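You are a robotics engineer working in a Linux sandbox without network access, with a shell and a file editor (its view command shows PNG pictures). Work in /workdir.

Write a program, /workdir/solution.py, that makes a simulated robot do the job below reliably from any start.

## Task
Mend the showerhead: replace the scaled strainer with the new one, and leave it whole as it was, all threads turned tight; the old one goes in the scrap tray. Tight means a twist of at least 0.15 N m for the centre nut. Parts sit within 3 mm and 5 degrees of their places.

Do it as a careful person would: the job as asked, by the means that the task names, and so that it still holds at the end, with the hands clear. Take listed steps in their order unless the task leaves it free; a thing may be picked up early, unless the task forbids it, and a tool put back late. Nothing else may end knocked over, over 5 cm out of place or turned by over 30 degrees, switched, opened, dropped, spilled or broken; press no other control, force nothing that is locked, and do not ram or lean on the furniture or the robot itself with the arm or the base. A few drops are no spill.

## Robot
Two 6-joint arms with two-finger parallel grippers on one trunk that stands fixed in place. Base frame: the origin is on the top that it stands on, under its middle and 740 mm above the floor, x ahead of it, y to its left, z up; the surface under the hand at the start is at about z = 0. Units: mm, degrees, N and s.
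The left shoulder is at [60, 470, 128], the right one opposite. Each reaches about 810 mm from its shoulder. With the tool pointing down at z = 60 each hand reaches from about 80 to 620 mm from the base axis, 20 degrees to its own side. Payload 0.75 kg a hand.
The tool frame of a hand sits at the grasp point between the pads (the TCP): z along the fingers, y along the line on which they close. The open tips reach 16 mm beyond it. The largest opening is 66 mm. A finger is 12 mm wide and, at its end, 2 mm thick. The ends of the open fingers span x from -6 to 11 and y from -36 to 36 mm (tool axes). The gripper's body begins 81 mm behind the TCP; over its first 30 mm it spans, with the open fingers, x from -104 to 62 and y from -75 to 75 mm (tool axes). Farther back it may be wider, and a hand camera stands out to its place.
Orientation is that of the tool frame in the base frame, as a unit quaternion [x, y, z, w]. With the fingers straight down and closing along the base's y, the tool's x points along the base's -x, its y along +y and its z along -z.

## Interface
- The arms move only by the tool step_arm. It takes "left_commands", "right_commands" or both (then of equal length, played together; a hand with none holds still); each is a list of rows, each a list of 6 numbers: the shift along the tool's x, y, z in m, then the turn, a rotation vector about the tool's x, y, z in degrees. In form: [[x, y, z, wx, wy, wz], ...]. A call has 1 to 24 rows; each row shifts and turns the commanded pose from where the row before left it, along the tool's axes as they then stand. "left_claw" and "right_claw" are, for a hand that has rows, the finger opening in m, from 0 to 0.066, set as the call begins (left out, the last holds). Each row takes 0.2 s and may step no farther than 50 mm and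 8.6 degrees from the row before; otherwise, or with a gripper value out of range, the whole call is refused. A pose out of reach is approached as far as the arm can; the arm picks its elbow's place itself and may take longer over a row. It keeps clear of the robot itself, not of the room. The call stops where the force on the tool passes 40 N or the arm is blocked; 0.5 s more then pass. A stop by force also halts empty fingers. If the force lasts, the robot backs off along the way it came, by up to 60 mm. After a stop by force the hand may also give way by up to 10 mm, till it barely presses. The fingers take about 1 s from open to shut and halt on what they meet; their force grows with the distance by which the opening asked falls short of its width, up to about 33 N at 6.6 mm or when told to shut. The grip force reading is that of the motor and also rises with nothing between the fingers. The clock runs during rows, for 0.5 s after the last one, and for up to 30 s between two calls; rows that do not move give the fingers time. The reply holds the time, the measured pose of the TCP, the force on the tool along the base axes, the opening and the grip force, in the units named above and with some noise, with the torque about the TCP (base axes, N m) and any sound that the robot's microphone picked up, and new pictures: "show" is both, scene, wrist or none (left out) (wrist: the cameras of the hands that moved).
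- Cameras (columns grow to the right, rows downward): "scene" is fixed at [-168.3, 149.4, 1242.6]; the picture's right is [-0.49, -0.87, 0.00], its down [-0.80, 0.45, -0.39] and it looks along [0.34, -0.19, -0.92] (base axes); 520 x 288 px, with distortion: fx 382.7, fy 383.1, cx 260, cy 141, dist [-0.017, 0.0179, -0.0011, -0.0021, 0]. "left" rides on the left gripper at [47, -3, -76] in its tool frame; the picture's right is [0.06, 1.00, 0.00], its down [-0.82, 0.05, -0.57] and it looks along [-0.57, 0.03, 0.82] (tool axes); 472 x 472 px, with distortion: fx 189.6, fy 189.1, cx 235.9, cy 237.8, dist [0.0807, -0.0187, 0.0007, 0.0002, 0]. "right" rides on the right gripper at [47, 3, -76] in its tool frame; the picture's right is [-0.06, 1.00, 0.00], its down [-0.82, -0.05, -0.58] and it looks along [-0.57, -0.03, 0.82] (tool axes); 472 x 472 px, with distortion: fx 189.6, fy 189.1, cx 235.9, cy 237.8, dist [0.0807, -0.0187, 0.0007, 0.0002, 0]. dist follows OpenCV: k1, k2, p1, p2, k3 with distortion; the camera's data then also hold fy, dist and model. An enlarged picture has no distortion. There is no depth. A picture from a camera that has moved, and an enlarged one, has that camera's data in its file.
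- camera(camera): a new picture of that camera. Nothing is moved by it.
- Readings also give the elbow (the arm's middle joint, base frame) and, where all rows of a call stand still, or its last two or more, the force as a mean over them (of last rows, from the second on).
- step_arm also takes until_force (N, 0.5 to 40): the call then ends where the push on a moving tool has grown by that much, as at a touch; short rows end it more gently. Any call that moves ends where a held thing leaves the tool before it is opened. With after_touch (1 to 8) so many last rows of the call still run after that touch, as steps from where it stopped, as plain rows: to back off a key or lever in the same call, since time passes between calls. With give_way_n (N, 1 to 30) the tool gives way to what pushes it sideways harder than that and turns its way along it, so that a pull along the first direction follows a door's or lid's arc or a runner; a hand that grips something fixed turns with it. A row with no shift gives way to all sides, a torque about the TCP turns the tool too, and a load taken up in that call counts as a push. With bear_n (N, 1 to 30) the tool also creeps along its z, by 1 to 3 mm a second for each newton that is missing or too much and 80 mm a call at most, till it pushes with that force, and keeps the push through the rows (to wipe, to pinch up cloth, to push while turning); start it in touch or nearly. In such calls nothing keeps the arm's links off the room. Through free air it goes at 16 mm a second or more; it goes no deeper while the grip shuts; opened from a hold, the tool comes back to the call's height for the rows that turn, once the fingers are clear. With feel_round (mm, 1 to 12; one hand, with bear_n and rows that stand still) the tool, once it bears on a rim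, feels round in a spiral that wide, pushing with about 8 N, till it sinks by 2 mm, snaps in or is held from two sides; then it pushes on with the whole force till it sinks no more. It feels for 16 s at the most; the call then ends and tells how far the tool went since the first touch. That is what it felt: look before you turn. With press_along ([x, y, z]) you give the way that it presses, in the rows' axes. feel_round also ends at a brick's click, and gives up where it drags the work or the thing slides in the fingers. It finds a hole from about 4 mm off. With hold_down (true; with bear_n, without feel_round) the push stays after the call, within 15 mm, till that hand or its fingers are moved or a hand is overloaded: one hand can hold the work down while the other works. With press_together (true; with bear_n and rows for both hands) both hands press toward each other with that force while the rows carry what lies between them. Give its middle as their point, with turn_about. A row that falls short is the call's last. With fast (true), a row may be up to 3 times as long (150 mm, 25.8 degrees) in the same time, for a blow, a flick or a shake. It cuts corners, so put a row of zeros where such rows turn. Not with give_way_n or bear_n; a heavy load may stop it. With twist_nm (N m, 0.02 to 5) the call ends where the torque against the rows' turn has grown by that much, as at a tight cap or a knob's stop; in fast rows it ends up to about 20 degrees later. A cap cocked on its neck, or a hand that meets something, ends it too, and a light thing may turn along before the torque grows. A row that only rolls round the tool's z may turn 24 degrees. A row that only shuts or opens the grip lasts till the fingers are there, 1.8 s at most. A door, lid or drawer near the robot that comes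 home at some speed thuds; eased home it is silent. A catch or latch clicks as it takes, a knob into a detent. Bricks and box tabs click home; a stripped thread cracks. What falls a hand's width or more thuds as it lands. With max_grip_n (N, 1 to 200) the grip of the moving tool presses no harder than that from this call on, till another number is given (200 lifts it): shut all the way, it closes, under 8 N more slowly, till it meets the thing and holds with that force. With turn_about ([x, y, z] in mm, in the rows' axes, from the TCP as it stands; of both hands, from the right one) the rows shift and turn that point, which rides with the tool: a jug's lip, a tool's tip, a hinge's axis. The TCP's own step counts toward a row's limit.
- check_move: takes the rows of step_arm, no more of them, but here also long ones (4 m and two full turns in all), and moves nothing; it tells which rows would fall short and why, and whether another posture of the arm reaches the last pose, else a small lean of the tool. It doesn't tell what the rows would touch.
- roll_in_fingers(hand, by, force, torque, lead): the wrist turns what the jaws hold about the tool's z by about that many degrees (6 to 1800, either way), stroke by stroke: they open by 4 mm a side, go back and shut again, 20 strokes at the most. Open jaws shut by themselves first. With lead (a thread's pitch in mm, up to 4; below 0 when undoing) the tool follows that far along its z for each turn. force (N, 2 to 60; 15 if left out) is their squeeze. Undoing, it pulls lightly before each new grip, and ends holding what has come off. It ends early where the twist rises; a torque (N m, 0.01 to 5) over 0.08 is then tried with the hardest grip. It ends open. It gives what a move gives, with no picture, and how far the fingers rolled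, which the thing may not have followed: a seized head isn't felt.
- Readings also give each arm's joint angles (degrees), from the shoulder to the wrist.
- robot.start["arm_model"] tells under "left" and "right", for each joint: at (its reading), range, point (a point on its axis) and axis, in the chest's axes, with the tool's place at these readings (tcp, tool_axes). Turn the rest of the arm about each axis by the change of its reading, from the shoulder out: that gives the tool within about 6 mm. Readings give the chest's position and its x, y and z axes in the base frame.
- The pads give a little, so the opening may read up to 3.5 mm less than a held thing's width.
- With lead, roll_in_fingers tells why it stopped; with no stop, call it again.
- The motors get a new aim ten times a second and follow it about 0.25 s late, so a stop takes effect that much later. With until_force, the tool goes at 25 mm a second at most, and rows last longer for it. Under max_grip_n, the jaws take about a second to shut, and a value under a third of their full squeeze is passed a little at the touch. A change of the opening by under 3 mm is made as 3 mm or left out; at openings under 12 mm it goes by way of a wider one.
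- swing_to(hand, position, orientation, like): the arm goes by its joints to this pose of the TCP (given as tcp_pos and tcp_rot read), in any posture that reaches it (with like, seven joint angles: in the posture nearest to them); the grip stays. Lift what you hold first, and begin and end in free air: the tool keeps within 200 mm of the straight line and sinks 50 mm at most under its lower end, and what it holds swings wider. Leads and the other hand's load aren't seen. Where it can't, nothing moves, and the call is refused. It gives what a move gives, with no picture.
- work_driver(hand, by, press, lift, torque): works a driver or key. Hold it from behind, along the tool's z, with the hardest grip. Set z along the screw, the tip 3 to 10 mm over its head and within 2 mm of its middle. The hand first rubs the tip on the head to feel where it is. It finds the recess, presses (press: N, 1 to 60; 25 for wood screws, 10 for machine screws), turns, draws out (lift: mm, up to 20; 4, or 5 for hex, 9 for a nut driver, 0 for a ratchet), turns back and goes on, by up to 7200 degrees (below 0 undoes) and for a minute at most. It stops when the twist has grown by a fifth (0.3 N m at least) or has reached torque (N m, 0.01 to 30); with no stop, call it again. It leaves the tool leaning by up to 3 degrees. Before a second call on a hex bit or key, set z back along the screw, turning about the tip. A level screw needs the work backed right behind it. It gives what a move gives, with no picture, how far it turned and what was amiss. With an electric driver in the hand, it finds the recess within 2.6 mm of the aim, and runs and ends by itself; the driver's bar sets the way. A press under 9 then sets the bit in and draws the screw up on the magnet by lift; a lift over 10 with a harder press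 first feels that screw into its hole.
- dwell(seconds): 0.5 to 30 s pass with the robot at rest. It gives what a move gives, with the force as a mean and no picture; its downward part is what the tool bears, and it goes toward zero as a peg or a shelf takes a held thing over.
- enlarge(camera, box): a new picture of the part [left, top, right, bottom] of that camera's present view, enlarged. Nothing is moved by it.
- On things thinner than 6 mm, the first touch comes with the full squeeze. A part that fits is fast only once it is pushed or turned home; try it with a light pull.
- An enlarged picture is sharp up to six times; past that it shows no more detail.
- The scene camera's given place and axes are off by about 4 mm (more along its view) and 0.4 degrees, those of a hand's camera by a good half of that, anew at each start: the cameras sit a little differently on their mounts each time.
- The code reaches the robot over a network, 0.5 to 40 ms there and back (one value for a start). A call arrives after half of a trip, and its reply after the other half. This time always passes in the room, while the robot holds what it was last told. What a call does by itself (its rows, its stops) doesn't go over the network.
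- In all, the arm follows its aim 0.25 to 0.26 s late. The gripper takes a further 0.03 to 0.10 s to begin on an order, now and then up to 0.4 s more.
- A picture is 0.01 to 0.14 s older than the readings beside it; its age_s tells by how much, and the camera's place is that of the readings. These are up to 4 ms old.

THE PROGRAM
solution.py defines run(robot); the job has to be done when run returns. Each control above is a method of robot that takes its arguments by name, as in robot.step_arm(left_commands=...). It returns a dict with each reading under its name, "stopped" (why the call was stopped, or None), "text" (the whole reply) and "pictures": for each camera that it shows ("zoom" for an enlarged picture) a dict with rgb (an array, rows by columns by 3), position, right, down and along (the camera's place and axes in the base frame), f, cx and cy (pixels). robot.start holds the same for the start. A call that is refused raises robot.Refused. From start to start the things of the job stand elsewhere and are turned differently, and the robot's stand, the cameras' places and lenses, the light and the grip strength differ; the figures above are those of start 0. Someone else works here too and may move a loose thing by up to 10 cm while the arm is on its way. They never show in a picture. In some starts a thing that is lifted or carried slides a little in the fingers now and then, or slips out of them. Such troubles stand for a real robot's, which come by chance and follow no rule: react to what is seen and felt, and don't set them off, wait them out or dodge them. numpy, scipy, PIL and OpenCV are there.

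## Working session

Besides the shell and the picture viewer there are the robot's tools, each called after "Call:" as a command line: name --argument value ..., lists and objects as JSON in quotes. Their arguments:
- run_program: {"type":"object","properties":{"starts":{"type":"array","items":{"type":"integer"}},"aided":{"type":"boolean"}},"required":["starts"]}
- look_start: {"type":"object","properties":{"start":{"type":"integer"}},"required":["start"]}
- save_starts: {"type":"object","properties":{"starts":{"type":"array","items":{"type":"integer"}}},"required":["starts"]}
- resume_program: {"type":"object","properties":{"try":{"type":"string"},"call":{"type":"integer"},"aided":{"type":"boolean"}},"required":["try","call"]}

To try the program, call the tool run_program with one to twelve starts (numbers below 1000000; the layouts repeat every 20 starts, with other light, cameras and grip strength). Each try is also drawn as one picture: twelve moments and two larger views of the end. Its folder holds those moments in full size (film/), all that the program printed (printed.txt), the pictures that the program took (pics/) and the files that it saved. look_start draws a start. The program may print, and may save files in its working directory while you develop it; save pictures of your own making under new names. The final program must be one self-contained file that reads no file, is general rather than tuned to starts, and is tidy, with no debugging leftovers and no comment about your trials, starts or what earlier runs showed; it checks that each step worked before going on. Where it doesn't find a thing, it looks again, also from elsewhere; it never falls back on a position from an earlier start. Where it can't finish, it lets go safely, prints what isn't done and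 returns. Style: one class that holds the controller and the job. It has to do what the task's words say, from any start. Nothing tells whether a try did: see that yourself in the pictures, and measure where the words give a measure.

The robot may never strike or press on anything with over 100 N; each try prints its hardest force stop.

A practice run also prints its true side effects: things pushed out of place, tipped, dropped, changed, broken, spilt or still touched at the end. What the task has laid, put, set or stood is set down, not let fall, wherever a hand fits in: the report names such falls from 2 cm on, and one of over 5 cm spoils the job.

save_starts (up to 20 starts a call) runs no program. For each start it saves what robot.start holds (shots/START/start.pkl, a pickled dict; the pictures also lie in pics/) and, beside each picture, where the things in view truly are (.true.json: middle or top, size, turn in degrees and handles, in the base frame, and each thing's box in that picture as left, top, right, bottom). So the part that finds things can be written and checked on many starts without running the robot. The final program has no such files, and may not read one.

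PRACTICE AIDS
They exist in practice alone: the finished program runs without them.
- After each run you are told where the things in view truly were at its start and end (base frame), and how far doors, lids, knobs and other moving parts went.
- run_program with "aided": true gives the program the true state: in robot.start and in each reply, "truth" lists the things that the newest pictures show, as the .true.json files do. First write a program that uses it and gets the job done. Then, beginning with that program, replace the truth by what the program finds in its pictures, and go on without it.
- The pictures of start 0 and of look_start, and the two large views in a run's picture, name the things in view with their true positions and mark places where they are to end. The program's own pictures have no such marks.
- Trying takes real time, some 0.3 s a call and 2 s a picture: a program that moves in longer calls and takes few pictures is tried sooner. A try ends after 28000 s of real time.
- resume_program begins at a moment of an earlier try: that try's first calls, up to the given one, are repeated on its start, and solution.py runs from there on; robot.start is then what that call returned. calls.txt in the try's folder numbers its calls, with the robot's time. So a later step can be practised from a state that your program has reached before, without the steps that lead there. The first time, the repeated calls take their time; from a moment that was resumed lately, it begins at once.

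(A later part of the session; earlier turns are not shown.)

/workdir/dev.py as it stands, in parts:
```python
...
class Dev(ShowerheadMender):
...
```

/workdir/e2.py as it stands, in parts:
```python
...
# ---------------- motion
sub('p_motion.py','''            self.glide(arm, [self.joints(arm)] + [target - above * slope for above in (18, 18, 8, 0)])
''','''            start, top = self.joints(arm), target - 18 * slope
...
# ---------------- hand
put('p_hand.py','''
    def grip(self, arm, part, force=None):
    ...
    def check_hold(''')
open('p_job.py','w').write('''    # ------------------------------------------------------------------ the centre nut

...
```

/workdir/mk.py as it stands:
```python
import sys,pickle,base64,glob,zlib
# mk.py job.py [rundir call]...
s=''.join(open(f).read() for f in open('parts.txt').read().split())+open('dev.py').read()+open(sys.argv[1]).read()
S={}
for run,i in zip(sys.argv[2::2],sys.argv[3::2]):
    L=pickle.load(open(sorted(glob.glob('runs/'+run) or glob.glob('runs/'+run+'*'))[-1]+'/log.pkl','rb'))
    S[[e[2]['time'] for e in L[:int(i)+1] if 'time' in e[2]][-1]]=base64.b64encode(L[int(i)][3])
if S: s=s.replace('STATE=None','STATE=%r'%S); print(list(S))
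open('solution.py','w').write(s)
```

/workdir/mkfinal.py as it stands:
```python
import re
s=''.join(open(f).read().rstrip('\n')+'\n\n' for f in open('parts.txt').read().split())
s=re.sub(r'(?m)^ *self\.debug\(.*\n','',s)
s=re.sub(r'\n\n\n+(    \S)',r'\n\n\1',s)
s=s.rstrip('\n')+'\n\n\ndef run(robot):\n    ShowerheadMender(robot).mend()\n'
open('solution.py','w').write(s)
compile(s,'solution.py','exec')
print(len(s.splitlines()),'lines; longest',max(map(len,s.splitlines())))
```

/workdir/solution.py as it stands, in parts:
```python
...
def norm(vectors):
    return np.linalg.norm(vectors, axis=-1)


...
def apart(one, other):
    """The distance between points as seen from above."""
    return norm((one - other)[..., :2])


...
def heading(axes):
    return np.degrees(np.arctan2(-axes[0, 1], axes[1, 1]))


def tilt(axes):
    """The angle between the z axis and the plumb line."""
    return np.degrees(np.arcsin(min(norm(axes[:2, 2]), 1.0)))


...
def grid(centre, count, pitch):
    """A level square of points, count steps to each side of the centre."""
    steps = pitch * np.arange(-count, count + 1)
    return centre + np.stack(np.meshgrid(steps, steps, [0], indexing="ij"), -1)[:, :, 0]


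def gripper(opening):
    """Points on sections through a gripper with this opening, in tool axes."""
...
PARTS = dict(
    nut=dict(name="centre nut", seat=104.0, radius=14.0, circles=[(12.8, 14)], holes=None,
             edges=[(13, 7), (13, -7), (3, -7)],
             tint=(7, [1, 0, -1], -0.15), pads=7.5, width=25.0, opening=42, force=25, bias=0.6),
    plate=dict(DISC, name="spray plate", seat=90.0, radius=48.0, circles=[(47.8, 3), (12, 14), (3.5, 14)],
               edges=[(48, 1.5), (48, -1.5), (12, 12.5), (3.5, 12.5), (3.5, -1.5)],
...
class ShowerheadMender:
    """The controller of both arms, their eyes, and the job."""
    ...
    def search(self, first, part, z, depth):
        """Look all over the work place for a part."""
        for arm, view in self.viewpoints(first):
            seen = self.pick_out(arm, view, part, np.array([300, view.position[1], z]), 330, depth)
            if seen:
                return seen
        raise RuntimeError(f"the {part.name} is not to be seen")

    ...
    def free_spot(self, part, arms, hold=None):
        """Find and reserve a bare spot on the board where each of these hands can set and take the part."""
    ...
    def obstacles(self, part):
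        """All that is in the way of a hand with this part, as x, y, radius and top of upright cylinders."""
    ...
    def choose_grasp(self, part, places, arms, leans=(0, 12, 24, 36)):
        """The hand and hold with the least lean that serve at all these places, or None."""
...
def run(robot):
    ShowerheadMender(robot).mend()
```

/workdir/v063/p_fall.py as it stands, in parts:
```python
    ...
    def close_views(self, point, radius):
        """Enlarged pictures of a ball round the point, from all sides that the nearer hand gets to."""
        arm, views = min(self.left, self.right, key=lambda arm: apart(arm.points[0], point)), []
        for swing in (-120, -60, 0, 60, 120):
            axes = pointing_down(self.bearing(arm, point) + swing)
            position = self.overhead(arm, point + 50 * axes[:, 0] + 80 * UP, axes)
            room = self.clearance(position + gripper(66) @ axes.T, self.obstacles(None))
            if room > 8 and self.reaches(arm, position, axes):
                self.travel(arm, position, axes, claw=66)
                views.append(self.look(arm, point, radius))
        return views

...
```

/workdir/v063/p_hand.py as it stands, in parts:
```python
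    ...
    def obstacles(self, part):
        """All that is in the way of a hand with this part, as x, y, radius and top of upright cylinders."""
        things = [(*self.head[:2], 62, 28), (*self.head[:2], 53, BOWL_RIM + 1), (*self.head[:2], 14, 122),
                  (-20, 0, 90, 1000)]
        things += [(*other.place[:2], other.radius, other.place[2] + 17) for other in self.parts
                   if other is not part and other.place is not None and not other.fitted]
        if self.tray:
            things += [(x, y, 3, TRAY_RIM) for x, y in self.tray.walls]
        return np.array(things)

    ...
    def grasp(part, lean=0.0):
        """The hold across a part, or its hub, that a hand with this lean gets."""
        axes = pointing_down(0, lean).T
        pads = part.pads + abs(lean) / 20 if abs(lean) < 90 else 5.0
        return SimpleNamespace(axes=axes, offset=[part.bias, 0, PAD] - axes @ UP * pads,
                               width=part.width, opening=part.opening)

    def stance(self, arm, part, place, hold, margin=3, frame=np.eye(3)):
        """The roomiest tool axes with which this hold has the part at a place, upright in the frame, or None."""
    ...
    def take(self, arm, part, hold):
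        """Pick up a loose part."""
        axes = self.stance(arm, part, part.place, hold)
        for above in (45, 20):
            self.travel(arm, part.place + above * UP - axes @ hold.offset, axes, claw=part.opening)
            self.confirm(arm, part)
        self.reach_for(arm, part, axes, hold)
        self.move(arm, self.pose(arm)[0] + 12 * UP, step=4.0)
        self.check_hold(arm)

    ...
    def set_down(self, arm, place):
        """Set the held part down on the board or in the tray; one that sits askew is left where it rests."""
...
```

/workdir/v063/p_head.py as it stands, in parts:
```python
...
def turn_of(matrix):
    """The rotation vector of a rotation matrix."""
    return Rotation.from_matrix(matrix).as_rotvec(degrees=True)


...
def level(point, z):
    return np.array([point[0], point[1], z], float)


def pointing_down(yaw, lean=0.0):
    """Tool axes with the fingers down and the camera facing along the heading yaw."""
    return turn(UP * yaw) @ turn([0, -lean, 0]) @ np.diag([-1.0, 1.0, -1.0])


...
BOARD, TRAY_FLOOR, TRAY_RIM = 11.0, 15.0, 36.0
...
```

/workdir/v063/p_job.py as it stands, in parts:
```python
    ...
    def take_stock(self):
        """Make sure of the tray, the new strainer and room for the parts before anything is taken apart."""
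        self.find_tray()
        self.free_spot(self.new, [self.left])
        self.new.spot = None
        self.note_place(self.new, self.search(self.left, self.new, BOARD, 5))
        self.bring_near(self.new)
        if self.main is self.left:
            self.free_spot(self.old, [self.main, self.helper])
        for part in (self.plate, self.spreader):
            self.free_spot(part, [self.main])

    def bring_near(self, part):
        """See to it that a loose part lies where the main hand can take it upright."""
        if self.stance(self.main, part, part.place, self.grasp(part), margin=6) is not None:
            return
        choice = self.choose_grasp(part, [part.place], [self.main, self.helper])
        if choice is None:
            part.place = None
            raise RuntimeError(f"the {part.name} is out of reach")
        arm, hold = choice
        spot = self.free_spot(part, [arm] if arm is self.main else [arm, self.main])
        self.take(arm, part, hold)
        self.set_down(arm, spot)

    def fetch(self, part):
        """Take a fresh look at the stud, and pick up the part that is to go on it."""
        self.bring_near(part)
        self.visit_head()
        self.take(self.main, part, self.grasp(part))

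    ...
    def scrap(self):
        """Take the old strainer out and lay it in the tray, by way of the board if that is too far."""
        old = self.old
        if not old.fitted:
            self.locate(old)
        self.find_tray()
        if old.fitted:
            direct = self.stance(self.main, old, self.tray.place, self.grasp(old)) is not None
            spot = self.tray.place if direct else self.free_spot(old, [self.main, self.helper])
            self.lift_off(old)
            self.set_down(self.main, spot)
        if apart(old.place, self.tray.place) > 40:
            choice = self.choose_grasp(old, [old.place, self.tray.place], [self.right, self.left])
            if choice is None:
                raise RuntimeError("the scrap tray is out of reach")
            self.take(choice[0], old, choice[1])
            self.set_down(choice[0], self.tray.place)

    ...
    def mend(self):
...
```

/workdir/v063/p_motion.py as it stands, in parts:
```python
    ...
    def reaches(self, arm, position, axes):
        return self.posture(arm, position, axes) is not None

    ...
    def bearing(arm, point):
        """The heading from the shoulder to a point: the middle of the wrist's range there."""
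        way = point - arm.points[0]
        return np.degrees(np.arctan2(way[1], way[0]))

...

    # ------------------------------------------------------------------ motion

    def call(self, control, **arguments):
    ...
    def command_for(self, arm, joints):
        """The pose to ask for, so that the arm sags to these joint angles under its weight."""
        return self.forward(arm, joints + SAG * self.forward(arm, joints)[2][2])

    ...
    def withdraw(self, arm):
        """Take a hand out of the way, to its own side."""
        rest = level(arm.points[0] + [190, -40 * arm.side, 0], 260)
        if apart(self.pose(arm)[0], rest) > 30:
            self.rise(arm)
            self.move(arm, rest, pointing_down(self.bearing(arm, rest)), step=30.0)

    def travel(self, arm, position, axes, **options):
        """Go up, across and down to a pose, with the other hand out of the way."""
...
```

View /workdir/m169.png

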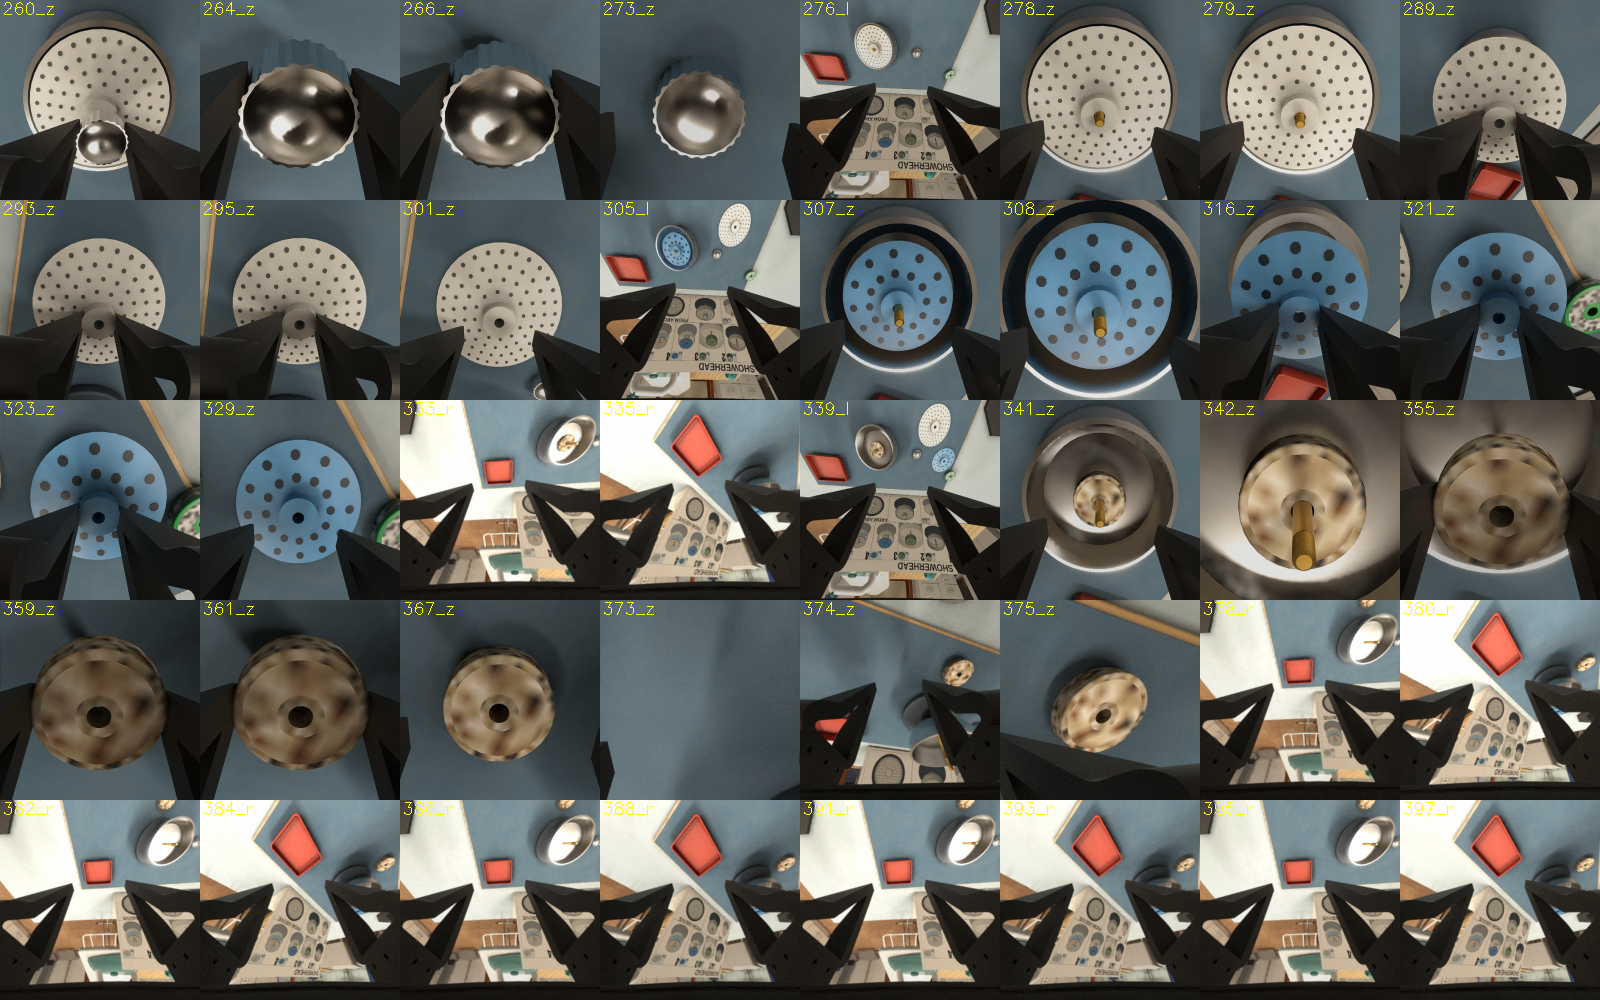

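```bash
cd /workdir && cat > cover.py <<'E'
import pickle,glob,sys,numpy as np,importlib.util,multiprocessing as mp
sp=importlib.util.spec_from_file_location('s','solution.py'); S=importlib.util.module_from_spec(sp); sp.loader.exec_module(S)
def load(run):
    L=pickle.load(open(f'runs/{run}/log.pkl','rb'))
    for e in L:
        d=pickle.loads(e[3])
        if not d['old'].fitted and d['old'].place is not None and d['old'].place[2]<20: break
    b=S.ShowerheadMender.__new__(S.ShowerheadMender); b.__dict__.update(d); b.state=[x[2] for x in L if 'left_tcp_pos' in x[2]][0]
    b.board=S.grid(np.array([300,0,S.BOARD]),100,4.0); b.bare=np.unpackbits(b.bare)[:201*201].reshape(201,201)>0
    for p,z in zip(b.parts,S.PARTS.values()): vars(p).update(z)
    for a in (b.left,b.right): a.limits[4,0]=np.radians(14)
    return b
b=load(sys.argv[1]); part=getattr(b,sys.argv[2])
def cell(xy):
    p=np.array([*xy,S.BOARD],float)
    T=b.obstacles(part); T[3,2]=45; T[0,2]=60
    if np.any(S.norm(T[:,:2]-p[:2])<T[:,2]+part.radius): return '#'
    if part is b.old and b.choose_grasp(part,[p,b.tray.place],[b.right,b.left]): return '.'
    c=b.choose_grasp(part,[p],[b.main,b.helper])
    return 'X' if c is None else c[0].name[0] if part is b.old or c[0] is b.helper else '.'
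if __name__=='__main__':
    print(b.head.round(),b.main.name,b.far_edge,[(p.name,p.place.round()) for p in b.parts])
    X=np.arange(b.head[0]-150,b.head[0]+200,15); Y=np.arange(b.head[1]+360,b.head[1]-360,-15)
    with mp.Pool() as P: R=P.map(cell,[(x,y) for x in X[::-1] for y in Y],8)
    for i,x in enumerate(X[::-1]): print('%4d'%x,' '.join(R[i*len(Y):(i+1)*len(Y)]))
    print('y',Y[0].round(),'..',Y[-1].round(), cell((117,58)))
E
nproc; export OMP_NUM_THREADS=1 OPENBLAS_NUM_THREADS=1; time python3 cover.py 042_start49 old
```

```text
2
[220.  60.   0.] left 376.0 [('centre nut', array([140., 174.,  11.])), ('spray plate', array([163., 255.,  11.])), ('water spreader', array([259., 279.,  11.])), ('scaled strainer', array([163., -39.,  11.])), ('new strainer', array([298., 343.,  11.]))]
 415 X X X X X X X X X X X X X X X X X X X X X X X X X X X X X X X X X X X X X X X X X X X X X X X X
 400 X X X X X X X X X X X X X X X X X X X X X X X X X X X X X X X X X X X X X X X X X X X X X X X X
 385 . . . . . . . . . . . . . . . . . . . . . . . . . . . . . . . . . . . . . . . . . . . . . . . .
 370 . . . . . . . . . . . . . . . . . . . . . . . . . . . . . . . . . . . . . . . . . . . . . . . .
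 355 . . . . . . . . . . . . . . . . . . . . . . . . . . . . . . . . . # # # # # # # # # # . . . . .
 340 . . . . . . . . . . . . . . . . . . . . . . . . . . . . . . . . . # # # # # # # # # # . . . . .
 325 . . . . # # # # . . . . . . . . . . . . . . . . . . . . . . . . . # # # # # # # # # # . . . . .
 310 . . . # # # # # # # # # . . . . . . . . . . . . . . . . . . . . . # # # . . . . # # # . . . . .
 295 . . . # # # # # # # # # # . . . . . . . . . . # # # . . . . . . . # # # . . . X # # # . . . . .
 280 . . . # # # # # # # # # # # . . . . . . . # # # # # # # . . . . . # # # X . . X # # # . . . . .
 265 . . . . # # # # # # # # # # . . . . . . # # # # # # # # # . . . . # # # # # # # # # # . . . . .
 250 . . . . . . # # # # # # # # . . . . . . # # # # # # # # # . . . . # # # # # # # # # # . . . . .
 235 . . . . . . # # # # # # # # . . . . . # # # # # # # # # # # . . . . # # # # # # # # . . . . . .
 220 . . . . . . . # # # # # # # . . . . . # # # # # # # # # # # . . . . . . . . . . . . . . . . . .
 205 . . . . . . . . # # # # # # # . . . . # # # # # # # # # # # . . . . . . . . . . . . . . . . . .
 190 . . . . . . . # # # # # # # # # . . . . # # # # # # # # # . . . . . . . . . . . . . . . . . . .
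 175 . . . . . . . # # # # # # # # # . . . . # # # # # # # # # . . . . . . . . . . . . . . . . . . .
 160 . . . . . . . # # # # # # # # # # # # . . # # # # # # # . . . . . . . . . . . . . . . . . . . .
 145 . . . . . . . # # # # # # # # # # # # . . . . # # # X X . . . . . . . . . . . . . . . . . . . .
 130 . . . . . . . . # # # # # # # # # # # . . . . . X X X X . . . . . . . . . . . . . . . . . . . .
 115 . . . . . . . . # # # # # # # # # # . . . . . . X X X X . X X . . . . . . . . . . . . . . . . .
 100 . . . . . . . . . . # # # . . . . . . . . . . X X X X X X X X X . . . . . . . . . . . . . . . .
  85 . . . . . . . . . . . . . . . . . . . . . . X X X X X X X X X X X X . . . . . . . . . . . . . .
  70 . . . . . . . . . . . . . . . . . . . . . . X X X X X X X X X X X X X . . . . . . . . . . . . .
y 420.0 .. -285.0 X
real	3m52.397s
user	7m39.688s
sys	0m0.164s
```

```bash
cd /workdir; python3 - <<'E'
import glob,cv2,numpy as np,json
ims=[]
for s in range(150,170):
    d=glob.glob(f'runs/06[34]_start{s}')[0]
    j=json.load(open(d+'/pics/000_scene.json')); print(s,np.round(j['position']))
    im=cv2.resize(cv2.imread(sorted(glob.glob(d+'/film/*'))[11]),(390,216),interpolation=cv2.INTER_AREA); cv2.putText(im,str(s),(5,20),0,0.7,(0,255,255),2); ims.append(im)
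cv2.imwrite('poles.png',np.vstack([np.hstack(ims[i:i+4]) for i in range(0,20,4)]))
E
```

```text
150 [-20.  39. 911.]
151 [ -22.  643. 1020.]
152 [-196.  169. 1276.]
153 [ 122. -578.  627.]
154 [ 56. -96. 926.]
155 [-505.  878. 1128.]
156 [155.  78. 947.]
157 [ -75. -158. 1269.]
158 [-538. -908. 1175.]
159 [  29. -226. 1268.]
160 [ 68. 338. 847.]
161 [126. -13. 948.]
162 [ -40. -196.  952.]
163 [ 33.  49. 918.]
164 [ 168. -224.  952.]
165 [-365. -996. 1259.]
166 [ -38. -140.  960.]
167 [  87. -200.  936.]
168 [-108.  142. 1307.]
169 [-263. -540.  440.]
```

View /workdir/poles.png

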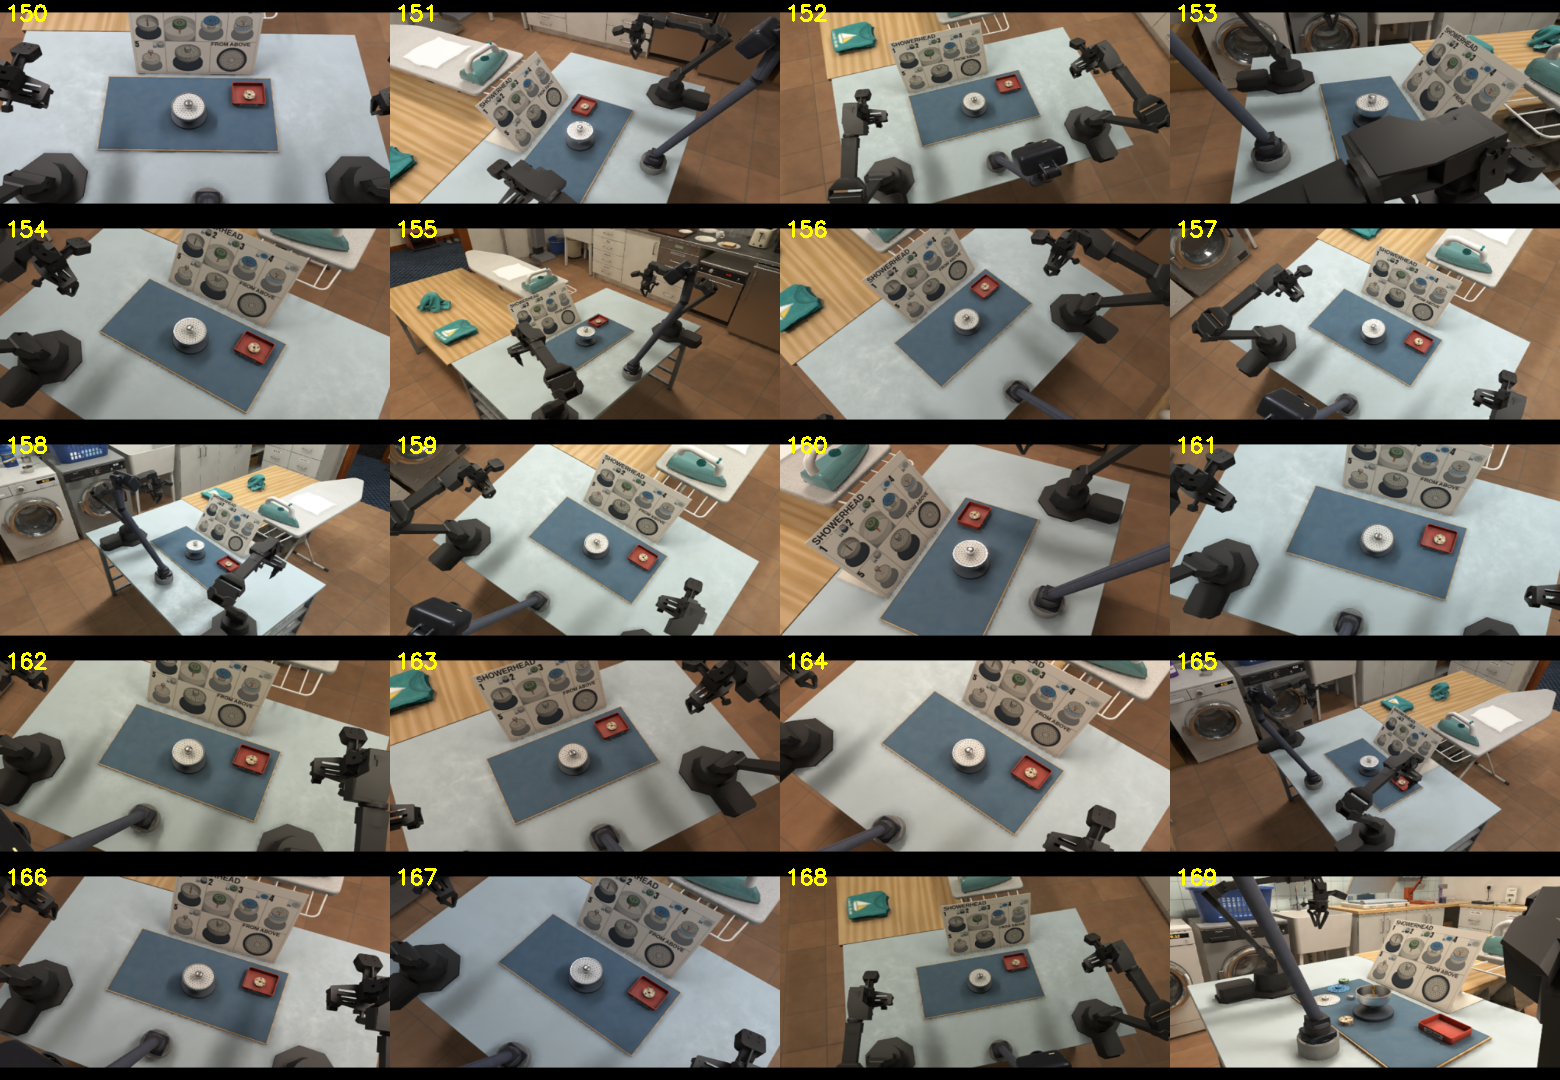

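```bash
cd /workdir && cat > jprobe.py <<'E'
def job(b):
    rng=np.random.default_rng(1); out=[]
    for arm in (b.left,b.right):
        b.withdraw(b.left if arm is b.right else b.right)
        for swing in (-135,-90,-45,0,45,90,135):
            top=np.array([230,40*arm.side,230.]); b.travel(arm,top,pointing_down(b.bearing(arm,top)+swing),claw=55)
            tcp,tool,_=b.command_for(arm,arm.aim)
            for k in range(45):
                p=np.array([rng.uniform(50,160),rng.uniform(-110,110),rng.choice([32,32,80,153])])
                axes=pointing_down(b.bearing(arm,p)+swing+rng.uniform(-20,20),rng.choice([0,0,12,24]))
                if not b.reaches(arm,p,axes): continue
                mid=level(p+[120,0,0],160)
                rows=[np.r_[tool.T@(mid-tcp)/1000,turn_of(tool.T@axes)].tolist(),np.r_[axes.T@(p-mid)/1000,0,0,0].tolist()]
                r=b.robot.check_move(**{arm.name+'_commands':rows})
                out.append((arm.name,p,axes,r['text']))
    pickle.dump(out,open('probe.pkl','wb')); print(len(out))
E
python3 mk.py jprobe.py
```

```text
(no output)
```

Call:
run_program --starts '[49]' --aided true

```text
start 49: the program ran to its end; ended at 56 s after 623 calls; force stops 0; side effects: none; picture: runs/065_start49/film.png
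truly, at the start (base frame, mm): new strainer middle [293.0, 343.0, 18.0], turned -33.0 degrees; spray plate middle [215.0, 60.0, 97.0], turned -90.0 degrees; centre nut middle [215.0, 60.0, 112.0], turned -90.0 degrees; scrap tray top [295.0, -140.0, 15.0], turned -90.0 degrees; showerhead middle [215.0, 60.0, 63.0], turned -90.0 degrees; showerhead leaflet middle [503.0, 139.0, 133.0], turned -91.0 degrees; scrap tray middle [295.0, -140.0, 24.0], turned -90.0 degrees; showerhead work board middle [225.0, 60.0, 6.0], turned -90.0 degrees
truly, at the end (base frame, mm): new strainer middle [293.0, 343.0, 18.0], turned -33.0 degrees; spray plate middle [215.0, 60.0, 97.0], turned -90.0 degrees; centre nut middle [215.0, 60.0, 112.0], turned -90.0 degrees; scrap tray top [295.0, -140.0, 15.0], turned -90.0 degrees; showerhead middle [215.0, 60.0, 63.0], turned -90.0 degrees; showerhead work board middle [225.0, 60.0, 6.0], turned -90.0 degrees; scrap tray middle [295.0, -140.0, 24.0], turned -90.0 degrees; showerhead leaflet middle [503.0, 139.0, 133.0], turned -91.0 degrees
606
```

```bash
cd /workdir && python3 - <<'E'
import pickle,glob,re,collections
P=pickle.load(open(sorted(glob.glob('runs/*/probe.pkl'))[-1],'rb'))
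C=collections.Counter(re.sub(r'-?[\d.]+','N',t) for *_,t in P)
for t,n in C.most_common(12): print(n,t[:400])
print([t for *_,t in P if 'short' in t][:3])
E
```

```text
436 every row is in reach
25 right hand would fall short: row N (row N: the arm is stretched; short by N mm and N degrees; another posture of the arm reaches the last pose)
24 left hand would fall short: row N (row N: the arm is stretched; short by N mm and N degrees; another posture of the arm reaches the last pose)
23 right hand would fall short: row N, N (row N: the arm is stretched; short by N mm and N degrees; another posture of the arm reaches the last pose)
22 left hand would fall short: row N (row N: the arm would meet the robot's body; short by N mm and N degrees; no clear posture reaches the last pose from here; it does with the tool turned by [N, N, N] degrees about the base axes)
20 right hand would fall short: row N (row N: the arm would meet the robot's body; short by N mm and N degrees; no clear posture reaches the last pose from here; it does with the tool turned by [N, N, N] degrees about the base axes)
17 left hand would fall short: row N, N (row N: the arm is stretched; short by N mm and N degrees; another posture of the arm reaches the last pose)
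10 right hand would fall short: row N (row N: the arm would meet the robot's body; short by N mm and N degrees; no clear posture reaches the last pose from here)
9 left hand would fall short: row N (row N: the arm would meet the robot's body; short by N mm and N degrees; no clear posture reaches the last pose from here)
5 right hand would fall short: row N (row N: joint N at its end (N is at the shoulder); short by N mm and N degrees; another posture of the arm reaches the last pose)
4 left hand would fall short: row N (row N: joint N at its end (N is at the shoulder); short by N mm and N degrees; another posture of the arm reaches the last pose)
3 left hand would fall short: row N (row N: the arm would meet the robot's body; short by N mm and N degrees; another posture of the arm reaches the last pose)
['left hand would fall short: row 1 (row 1: joint 5 at its end (1 is at the shoulder); short by 17.0 mm and 6.0 degrees; another posture of the arm reaches the last pose)', "left hand would fall short: row 2 (row 2: the arm would meet the robot's body; short by 5.0 mm and 0.0 degrees; no clear posture reaches the last pose from here; it does with the tool turned by [-14.0, -3.0, 2.0] degrees about the base axes)", 'left hand would fall short: row 1 (row 1: the arm is stretched; short by 10.0 mm and 3.0 degrees; another posture of the arm reaches the last pose)']
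```

```bash
cd /workdir && python3 mkfinal.py && cat > probe_fit.py <<'E'
import pickle,glob,re,numpy as np,importlib.util
sp=importlib.util.spec_from_file_location('s','solution.py'); S=importlib.util.module_from_spec(sp); sp.loader.exec_module(S)
P=pickle.load(open(sorted(glob.glob('runs/*/probe.pkl'))[-1],'rb'))
G=S.gripper(55); R=[]
for n,p,a,t in P:
    ok='every' in t or 'row 2' not in t and 'row 1, 2' not in t
    if not ok and 'body' not in t: continue
    pts=p+G@a.T; g=S.norm(pts[:,:2]-[-20,0])-90; i=g.argmin()
    short=re.search(r'body; short by ([\d.]+)',t)
    R.append((g.min(),ok,n,p.round(),round(S.heading(a)),round(S.tilt(a)),G[i].round(),pts[i].round(),short and short[1]))
R.sort(key=lambda r:r[0])
for r in R:
    if -45<r[0]<12 and not r[1] : print('%.0f'%r[0],*r[1:])
for lo in range(-90,20,10): print(lo,sum(r[1] for r in R if lo<=r[0]<lo+10),sum(not r[1] for r in R if lo<=r[0]<lo+10))
E
python3 probe_fit.py
```

```text
1506 lines; longest 120
-44 False left [ 72. -43.  32.] 13 0 [  40.   40. -170.] [ 24. -14. 202.] 9.0
-42 False right [113.  26.  32.] 78 24 [ 27.  77. -78.] [ 26. -12.  92.] 4.0
-35 False right [82. 18. 32.] 127 24 [-27.  77. -78.] [ 24. -33. 114.] 10.0
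-90 18 24
-80 21 18
-70 27 10
-60 51 8
-50 56 4
-40 57 1
-30 57 0
-20 56 0
-10 49 0
0 44 0
10 27 0
```

```bash
cd /workdir && python3 - <<'E'
s=open('p_hand.py').read(); assert '(-20, 0, 90, 1000)' in s
open('p_hand.py','w').write(s.replace('(-20, 0, 90, 1000)','(-20, 0, 65, 1000)'))
s=open('p_job.py').read()
old=s[s.index("    def bring_near"):s.index("    def fetch")]
new='''    def bring_near(self, part, taker):
        """See to it that a loose part lies where this hand can take it upright."""
        if self.stance(taker, part, part.place, self.grasp(part), margin=6) is not None:
            return
        choice = self.choose_grasp(part, [part.place], [self.main, self.helper])
        if choice is None:
            part.place = None
            raise RuntimeError(f"the {part.name} is out of reach")
        arm, hold = choice
        spot = self.free_spot(part, [arm] if arm is taker else [arm, taker])
        self.take(arm, part, hold)
        self.set_down(arm, spot)

'''
s=s.replace(old,new).replace("self.bring_near(self.new)","self.bring_near(self.new, self.main)").replace("self.bring_near(part)\n","self.bring_near(part, self.main)\n")
old=s[s.index("            choice = self.choose_grasp(old, [old.place, self.tray.place]"):s.index("            if choice is None:\n                raise RuntimeError(\"the scrap tray")]
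new='''            arms = [self.right, self.left]
            if self.choose_grasp(old, [old.place, self.tray.place], arms) is None:
                self.bring_near(old, self.nearer_arm(self.tray.place))
            choice = self.choose_grasp(old, [old.place, self.tray.place], arms)
'''
s=s.replace(old,new); open('p_job.py','w').write(s)
s=open('p_fall.py').read()
o="min(self.left, self.right, key=lambda arm: apart(arm.points[0], point)), []"; assert o in s
open('p_fall.py','w').write(s.replace(o,"self.nearer_arm(point), []"))
s=open('p_motion.py').read()
o="    # ------------------------------------------------------------------ motion\n"
open('p_motion.py','w').write(s.replace(o,'''    def nearer_arm(self, point):
        return min(self.left, self.right, key=lambda arm: apart(arm.points[0], point))

'''+o))
E
python3 mkfinal.py; diff v063/solution.py solution.py
cat > cover2.py <<'E'
import pickle,glob,sys,numpy as np,importlib.util,multiprocessing as mp
sp=importlib.util.spec_from_file_location('s','solution.py'); S=importlib.util.module_from_spec(sp); sp.loader.exec_module(S)
def one(run):
    L=pickle.load(open(f'{run}/log.pkl','rb'))
    for e in L:
        d=pickle.loads(e[3])
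        if not d['old'].fitted and d['old'].place is not None and d['old'].place[2]<20: break
    b=S.ShowerheadMender.__new__(S.ShowerheadMender); b.__dict__.update(d); b.state=L[0][2]
    b.board=S.grid(np.array([300,0,S.BOARD]),100,4.0)
    for p,z in zip(b.parts,S.PARTS.values()): vars(p).update(z)
    for a in (b.left,b.right): a.limits[4,0]=np.radians(14)
    B=[t for e in L for t in e[2].get('truth') or [] if t['name']=='showerhead work board'][0]
    half=np.sort(B['size'][:2])/2; rng=np.random.default_rng(0); o=[]
    for part in b.parts:
        if part.place is None or part is b.old and S.apart(part.place,b.tray.place)<40: continue
        bad=[]; n=0
        for _ in range(2000):
            a=rng.uniform(0,7); p=S.level(part.place,S.BOARD)+rng.uniform(30,100)*np.array([np.cos(a),np.sin(a),0])
            T=b.obstacles(part)
            if np.any(S.norm(T[:,:2]-p[:2])<T[:,2]+part.radius+2) or np.any(abs(p[:2]-b.head[:2]-[10,0])>half-part.radius*0.5): continue
            n+=1
            if b.choose_grasp(part,[p],[b.main,b.helper]) is None: bad.append((p-b.head)[:2].round().astype(int).tolist())
            if n==25: break
        if bad: o.append(f'{part.name} {len(bad)}/{n} {bad[:5]}')
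    return f'{run[5:]} {b.head[:2].round()} {b.main.name} far {b.far_edge-b.head[0]:.0f} {half} '+'; '.join(o)
if __name__=='__main__':
    with mp.Pool(2) as P:
        for r in P.imap(one,sorted(sum([glob.glob(f'runs/{a}*') for a in sys.argv[1:]],[]))): print(r,flush=True)
E
export OMP_NUM_THREADS=1 OPENBLAS_NUM_THREADS=1; time timeout 560 python3 cover2.py 042 043
```

```text
1512 lines; longest 120
224a225,227
>     def nearer_arm(self, point):
>         return min(self.left, self.right, key=lambda arm: apart(arm.points[0], point))
> 
832c835
<                   (-20, 0, 90, 1000)]
---
>                   (-20, 0, 65, 1000)]
1178c1181
<         arm, views = min(self.left, self.right, key=lambda arm: apart(arm.points[0], point)), []
---
>         arm, views = self.nearer_arm(point), []
1366c1369
<         self.bring_near(self.new)
---
>         self.bring_near(self.new, self.main)
1372,1374c1375,1377
<     def bring_near(self, part):
<         """See to it that a loose part lies where the main hand can take it upright."""
<         if self.stance(self.main, part, part.place, self.grasp(part), margin=6) is not None:
---
>     def bring_near(self, part, taker):
>         """See to it that a loose part lies where this hand can take it upright."""
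>         if self.stance(taker, part, part.place, self.grasp(part), margin=6) is not None:
1381c1384
<         spot = self.free_spot(part, [arm] if arm is self.main else [arm, self.main])
---
>         spot = self.free_spot(part, [arm] if arm is taker else [arm, taker])
1387c1390
<         self.bring_near(part)
---
>         self.bring_near(part, self.main)
1415c1418,1421
<             choice = self.choose_grasp(old, [old.place, self.tray.place], [self.right, self.left])
---
>             arms = [self.right, self.left]
>             if self.choose_grasp(old, [old.place, self.tray.place], arms) is None:
>                 self.bring_near(old, self.nearer_arm(self.tray.place))
>             choice = self.choose_grasp(old, [old.place, self.tray.place], arms)
042_start48 [360.  11.] left far 152 [150. 290.] 
042_start49 [220.  60.] left far 156 [150. 290.] 
042_start50 [316.  63.] left far 153 [150. 290.] 
042_start51 [315.   8.] left far 155 [150. 290.] 
042_start52 [317.  12.] left far 155 [150. 290.] 
042_start53 [309. 110.] left far 155 [150. 290.] 
042_start54 [371. 112.] left far 153 [150. 290.] centre nut 1/25 [[-13, 82]]
042_start55 [366. -34.] right far 154 [150. 290.] 
042_start56 [363. -93.] right far 157 [150. 290.] 
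042_start57 [364. 108.] left far 152 [150. 290.] 
043_start53 [312. 111.] left far 152 [150. 290.] 
real	0m19.933s
user	0m37.259s
sys	0m0.256s
```

```bash
cd /workdir && ls -d runs/04[4-9]*/log.pkl runs/05*/log.pkl runs/062*/log.pkl | tr '\n' ' '; export OMP_NUM_THREADS=1 OPENBLAS_NUM_THREADS=1; sed -i 's/if n==25/if n==100/' cover2.py; time timeout 560 python3 cover2.py 042 044 045 059 062_start45 2>&1 | cut -c1-330
```

```text
runs/044_start53/log.pkl runs/045_start58/log.pkl runs/045_start59/log.pkl runs/045_start60/log.pkl runs/045_start61/log.pkl runs/045_start62/log.pkl runs/045_start63/log.pkl runs/045_start64/log.pkl runs/045_start65/log.pkl runs/045_start66/log.pkl runs/045_start67/log.pkl runs/049_start105/log.pkl runs/049_start110/log.pkl runs/049_start111/log.pkl runs/049_start112/log.pkl runs/049_start113/log.pkl runs/049_start53/log.pkl runs/049_start64/log.pkl runs/049_start65/log.pkl runs/050_start113/log.pkl runs/050_start114/log.pkl runs/050_start115/log.pkl runs/050_start116/log.pkl runs/050_start117/log.pkl runs/050_start118/log.pkl runs/050_start119/log.pkl runs/050_start56/log.pkl runs/052_start127/log.pkl runs/058_start127/log.pkl runs/058_start48/log.pkl runs/058_start61/log.pkl runs/058_start67/log.pkl runs/059_start127/log.pkl runs/059_start48/log.pkl runs/059_start61/log.pkl runs/059_start67/log.pkl runs/062_start132/log.pkl runs/062_start148/log.pkl runs/062_start45/log.pkl runs/062_start53/log.pkl runs/062_start67/log.pkl 042_start48 [360.  11.] left far 152 [150. 290.] 
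042_start49 [220.  60.] left far 156 [150. 290.] scaled strainer 1/100 [[-102, -29]]
042_start50 [316.  63.] left far 153 [150. 290.] 
042_start51 [315.   8.] left far 155 [150. 290.] 
042_start52 [317.  12.] left far 155 [150. 290.] centre nut 2/100 [[-7, 212], [-12, 209]]
042_start53 [309. 110.] left far 155 [150. 290.] 
042_start54 [371. 112.] left far 153 [150. 290.] centre nut 1/100 [[-13, 82]]
042_start55 [366. -34.] right far 154 [150. 290.] centre nut 2/100 [[57, -172], [58, -167]]
042_start56 [363. -93.] right far 157 [150. 290.] centre nut 1/100 [[53, -169]]
042_start57 [364. 108.] left far 152 [150. 290.] centre nut 1/100 [[-24, 87]]
044_start53 [309. 110.] left far 155 [150. 290.] 
045_start58 [264.  60.] left far 160 [150. 290.] 
045_start59 [362. -36.] right far 154 [150. 290.] centre nut 1/100 [[100, -167]]; new strainer 1/100 [[-78, -32]]
045_start60 [262. -40.] right far 156 [150. 290.] centre nut 2/100 [[-34, -155], [54, -234]]
045_start61 [317.  13.] left far 154 [150. 290.] 
045_start62 [260. -41.] right far 156 [150. 290.] centre nut 4/100 [[61, -237], [54, -231], [88, -237], [-23, -154]]
045_start63 [309. -34.] right far 155 [150. 290.] centre nut 1/100 [[-75, -33]]
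045_start64 [366. -47.] right far 154 [150. 290.] centre nut 3/100 [[55, -169], [52, -172], [51, -230]]
045_start65 [316. -89.] right far 152 [150. 290.] centre nut 2/100 [[54, -235], [60, -232]]
045_start66 [263. -38.] right far 154 [150. 290.] centre nut 4/100 [[59, -234], [59, -169], [-28, -157], [65, -234]]
045_start67 [361.   8.] left far 151 [150. 290.] 
059_start127 [360.   8.] left far 156 [150. 290.] centre nut 1/100 [[-46, 67]]
059_start48 [360.  11.] left far 152 [150. 290.] 
059_start61 [317.  13.] left far 152 [150. 290.] centre nut 1/100 [[-27, 165]]
059_start67 [360.   8.] left far 152 [150. 290.] 
062_start45 [317. -89.] right far 151 [150. 290.] centre nut 3/100 [[54, -231], [55, -233], [68, -237]]
real	3m3.995s
user	5m50.900s
sys	0m0.353s
```

```bash
cd /workdir && python3 - <<'E'
s=open('p_hand.py').read()
o='''        axes = self.stance(arm, part, part.place, hold)
        for above in (45, 20):'''
assert o in s
open('p_hand.py','w').write(s.replace(o,'''        axes = self.stance(arm, part, part.place, hold)
        if axes is None:
            raise RuntimeError(f"there is no room to grip the {part.name}")
        for above in (45, 20):'''))
E
grep -n "self.stance(" p_*.py | cut -c1-150
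cat > jspot.py <<'E'
def forced(b,part,arms,hold=None):
    if part is b.old and part.fitted and not b.spreader.fitted:
        if b.head[0]<240:
            y=b.robot.start['pictures']['scene']['position']; k=int(abs(y[0])+abs(y[1]))%3
            p=level(b.head+[(-98,-2,0),(-115,-60,0),(-122,-100,0)][0 if y[2]<450 else k],BOARD)
        else:
            part.spot=b.head+[60,230,0]; p=ShowerheadMender.free_spot(b,part,[b.left])
        print('forced',p,file=REAL); return p
    return ShowerheadMender.free_spot(b,part,arms,hold)
Dev.free_spot=forced
def job(b): b.mend()
E
python3 mk.py jspot.py
```

```text
p_fall.py:127:            axes = self.stance(arm, part, part.place, hold, margin, part.axes)
p_fall.py:155:        axes = self.stance(arm, part, spot, last)
p_find.py:190:                       self.stance(arm, part, spot, hold or self.grasp(part), 10) is not None for arm in arms):
p_hand.py:53:                    if all(self.stance(arm, part, place, hold, margin) is not None for place in places):
p_hand.py:154:        axes = self.stance(arm, part, part.place, hold)
p_hand.py:185:            axes = self.stance(arm, part, rest, hold, margin=0)
p_job.py:130:        if self.stance(taker, part, part.place, self.grasp(part), margin=6) is not None:
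p_job.py:166:            direct = self.stance(self.main, old, self.tray.place, self.grasp(old)) is not None
```

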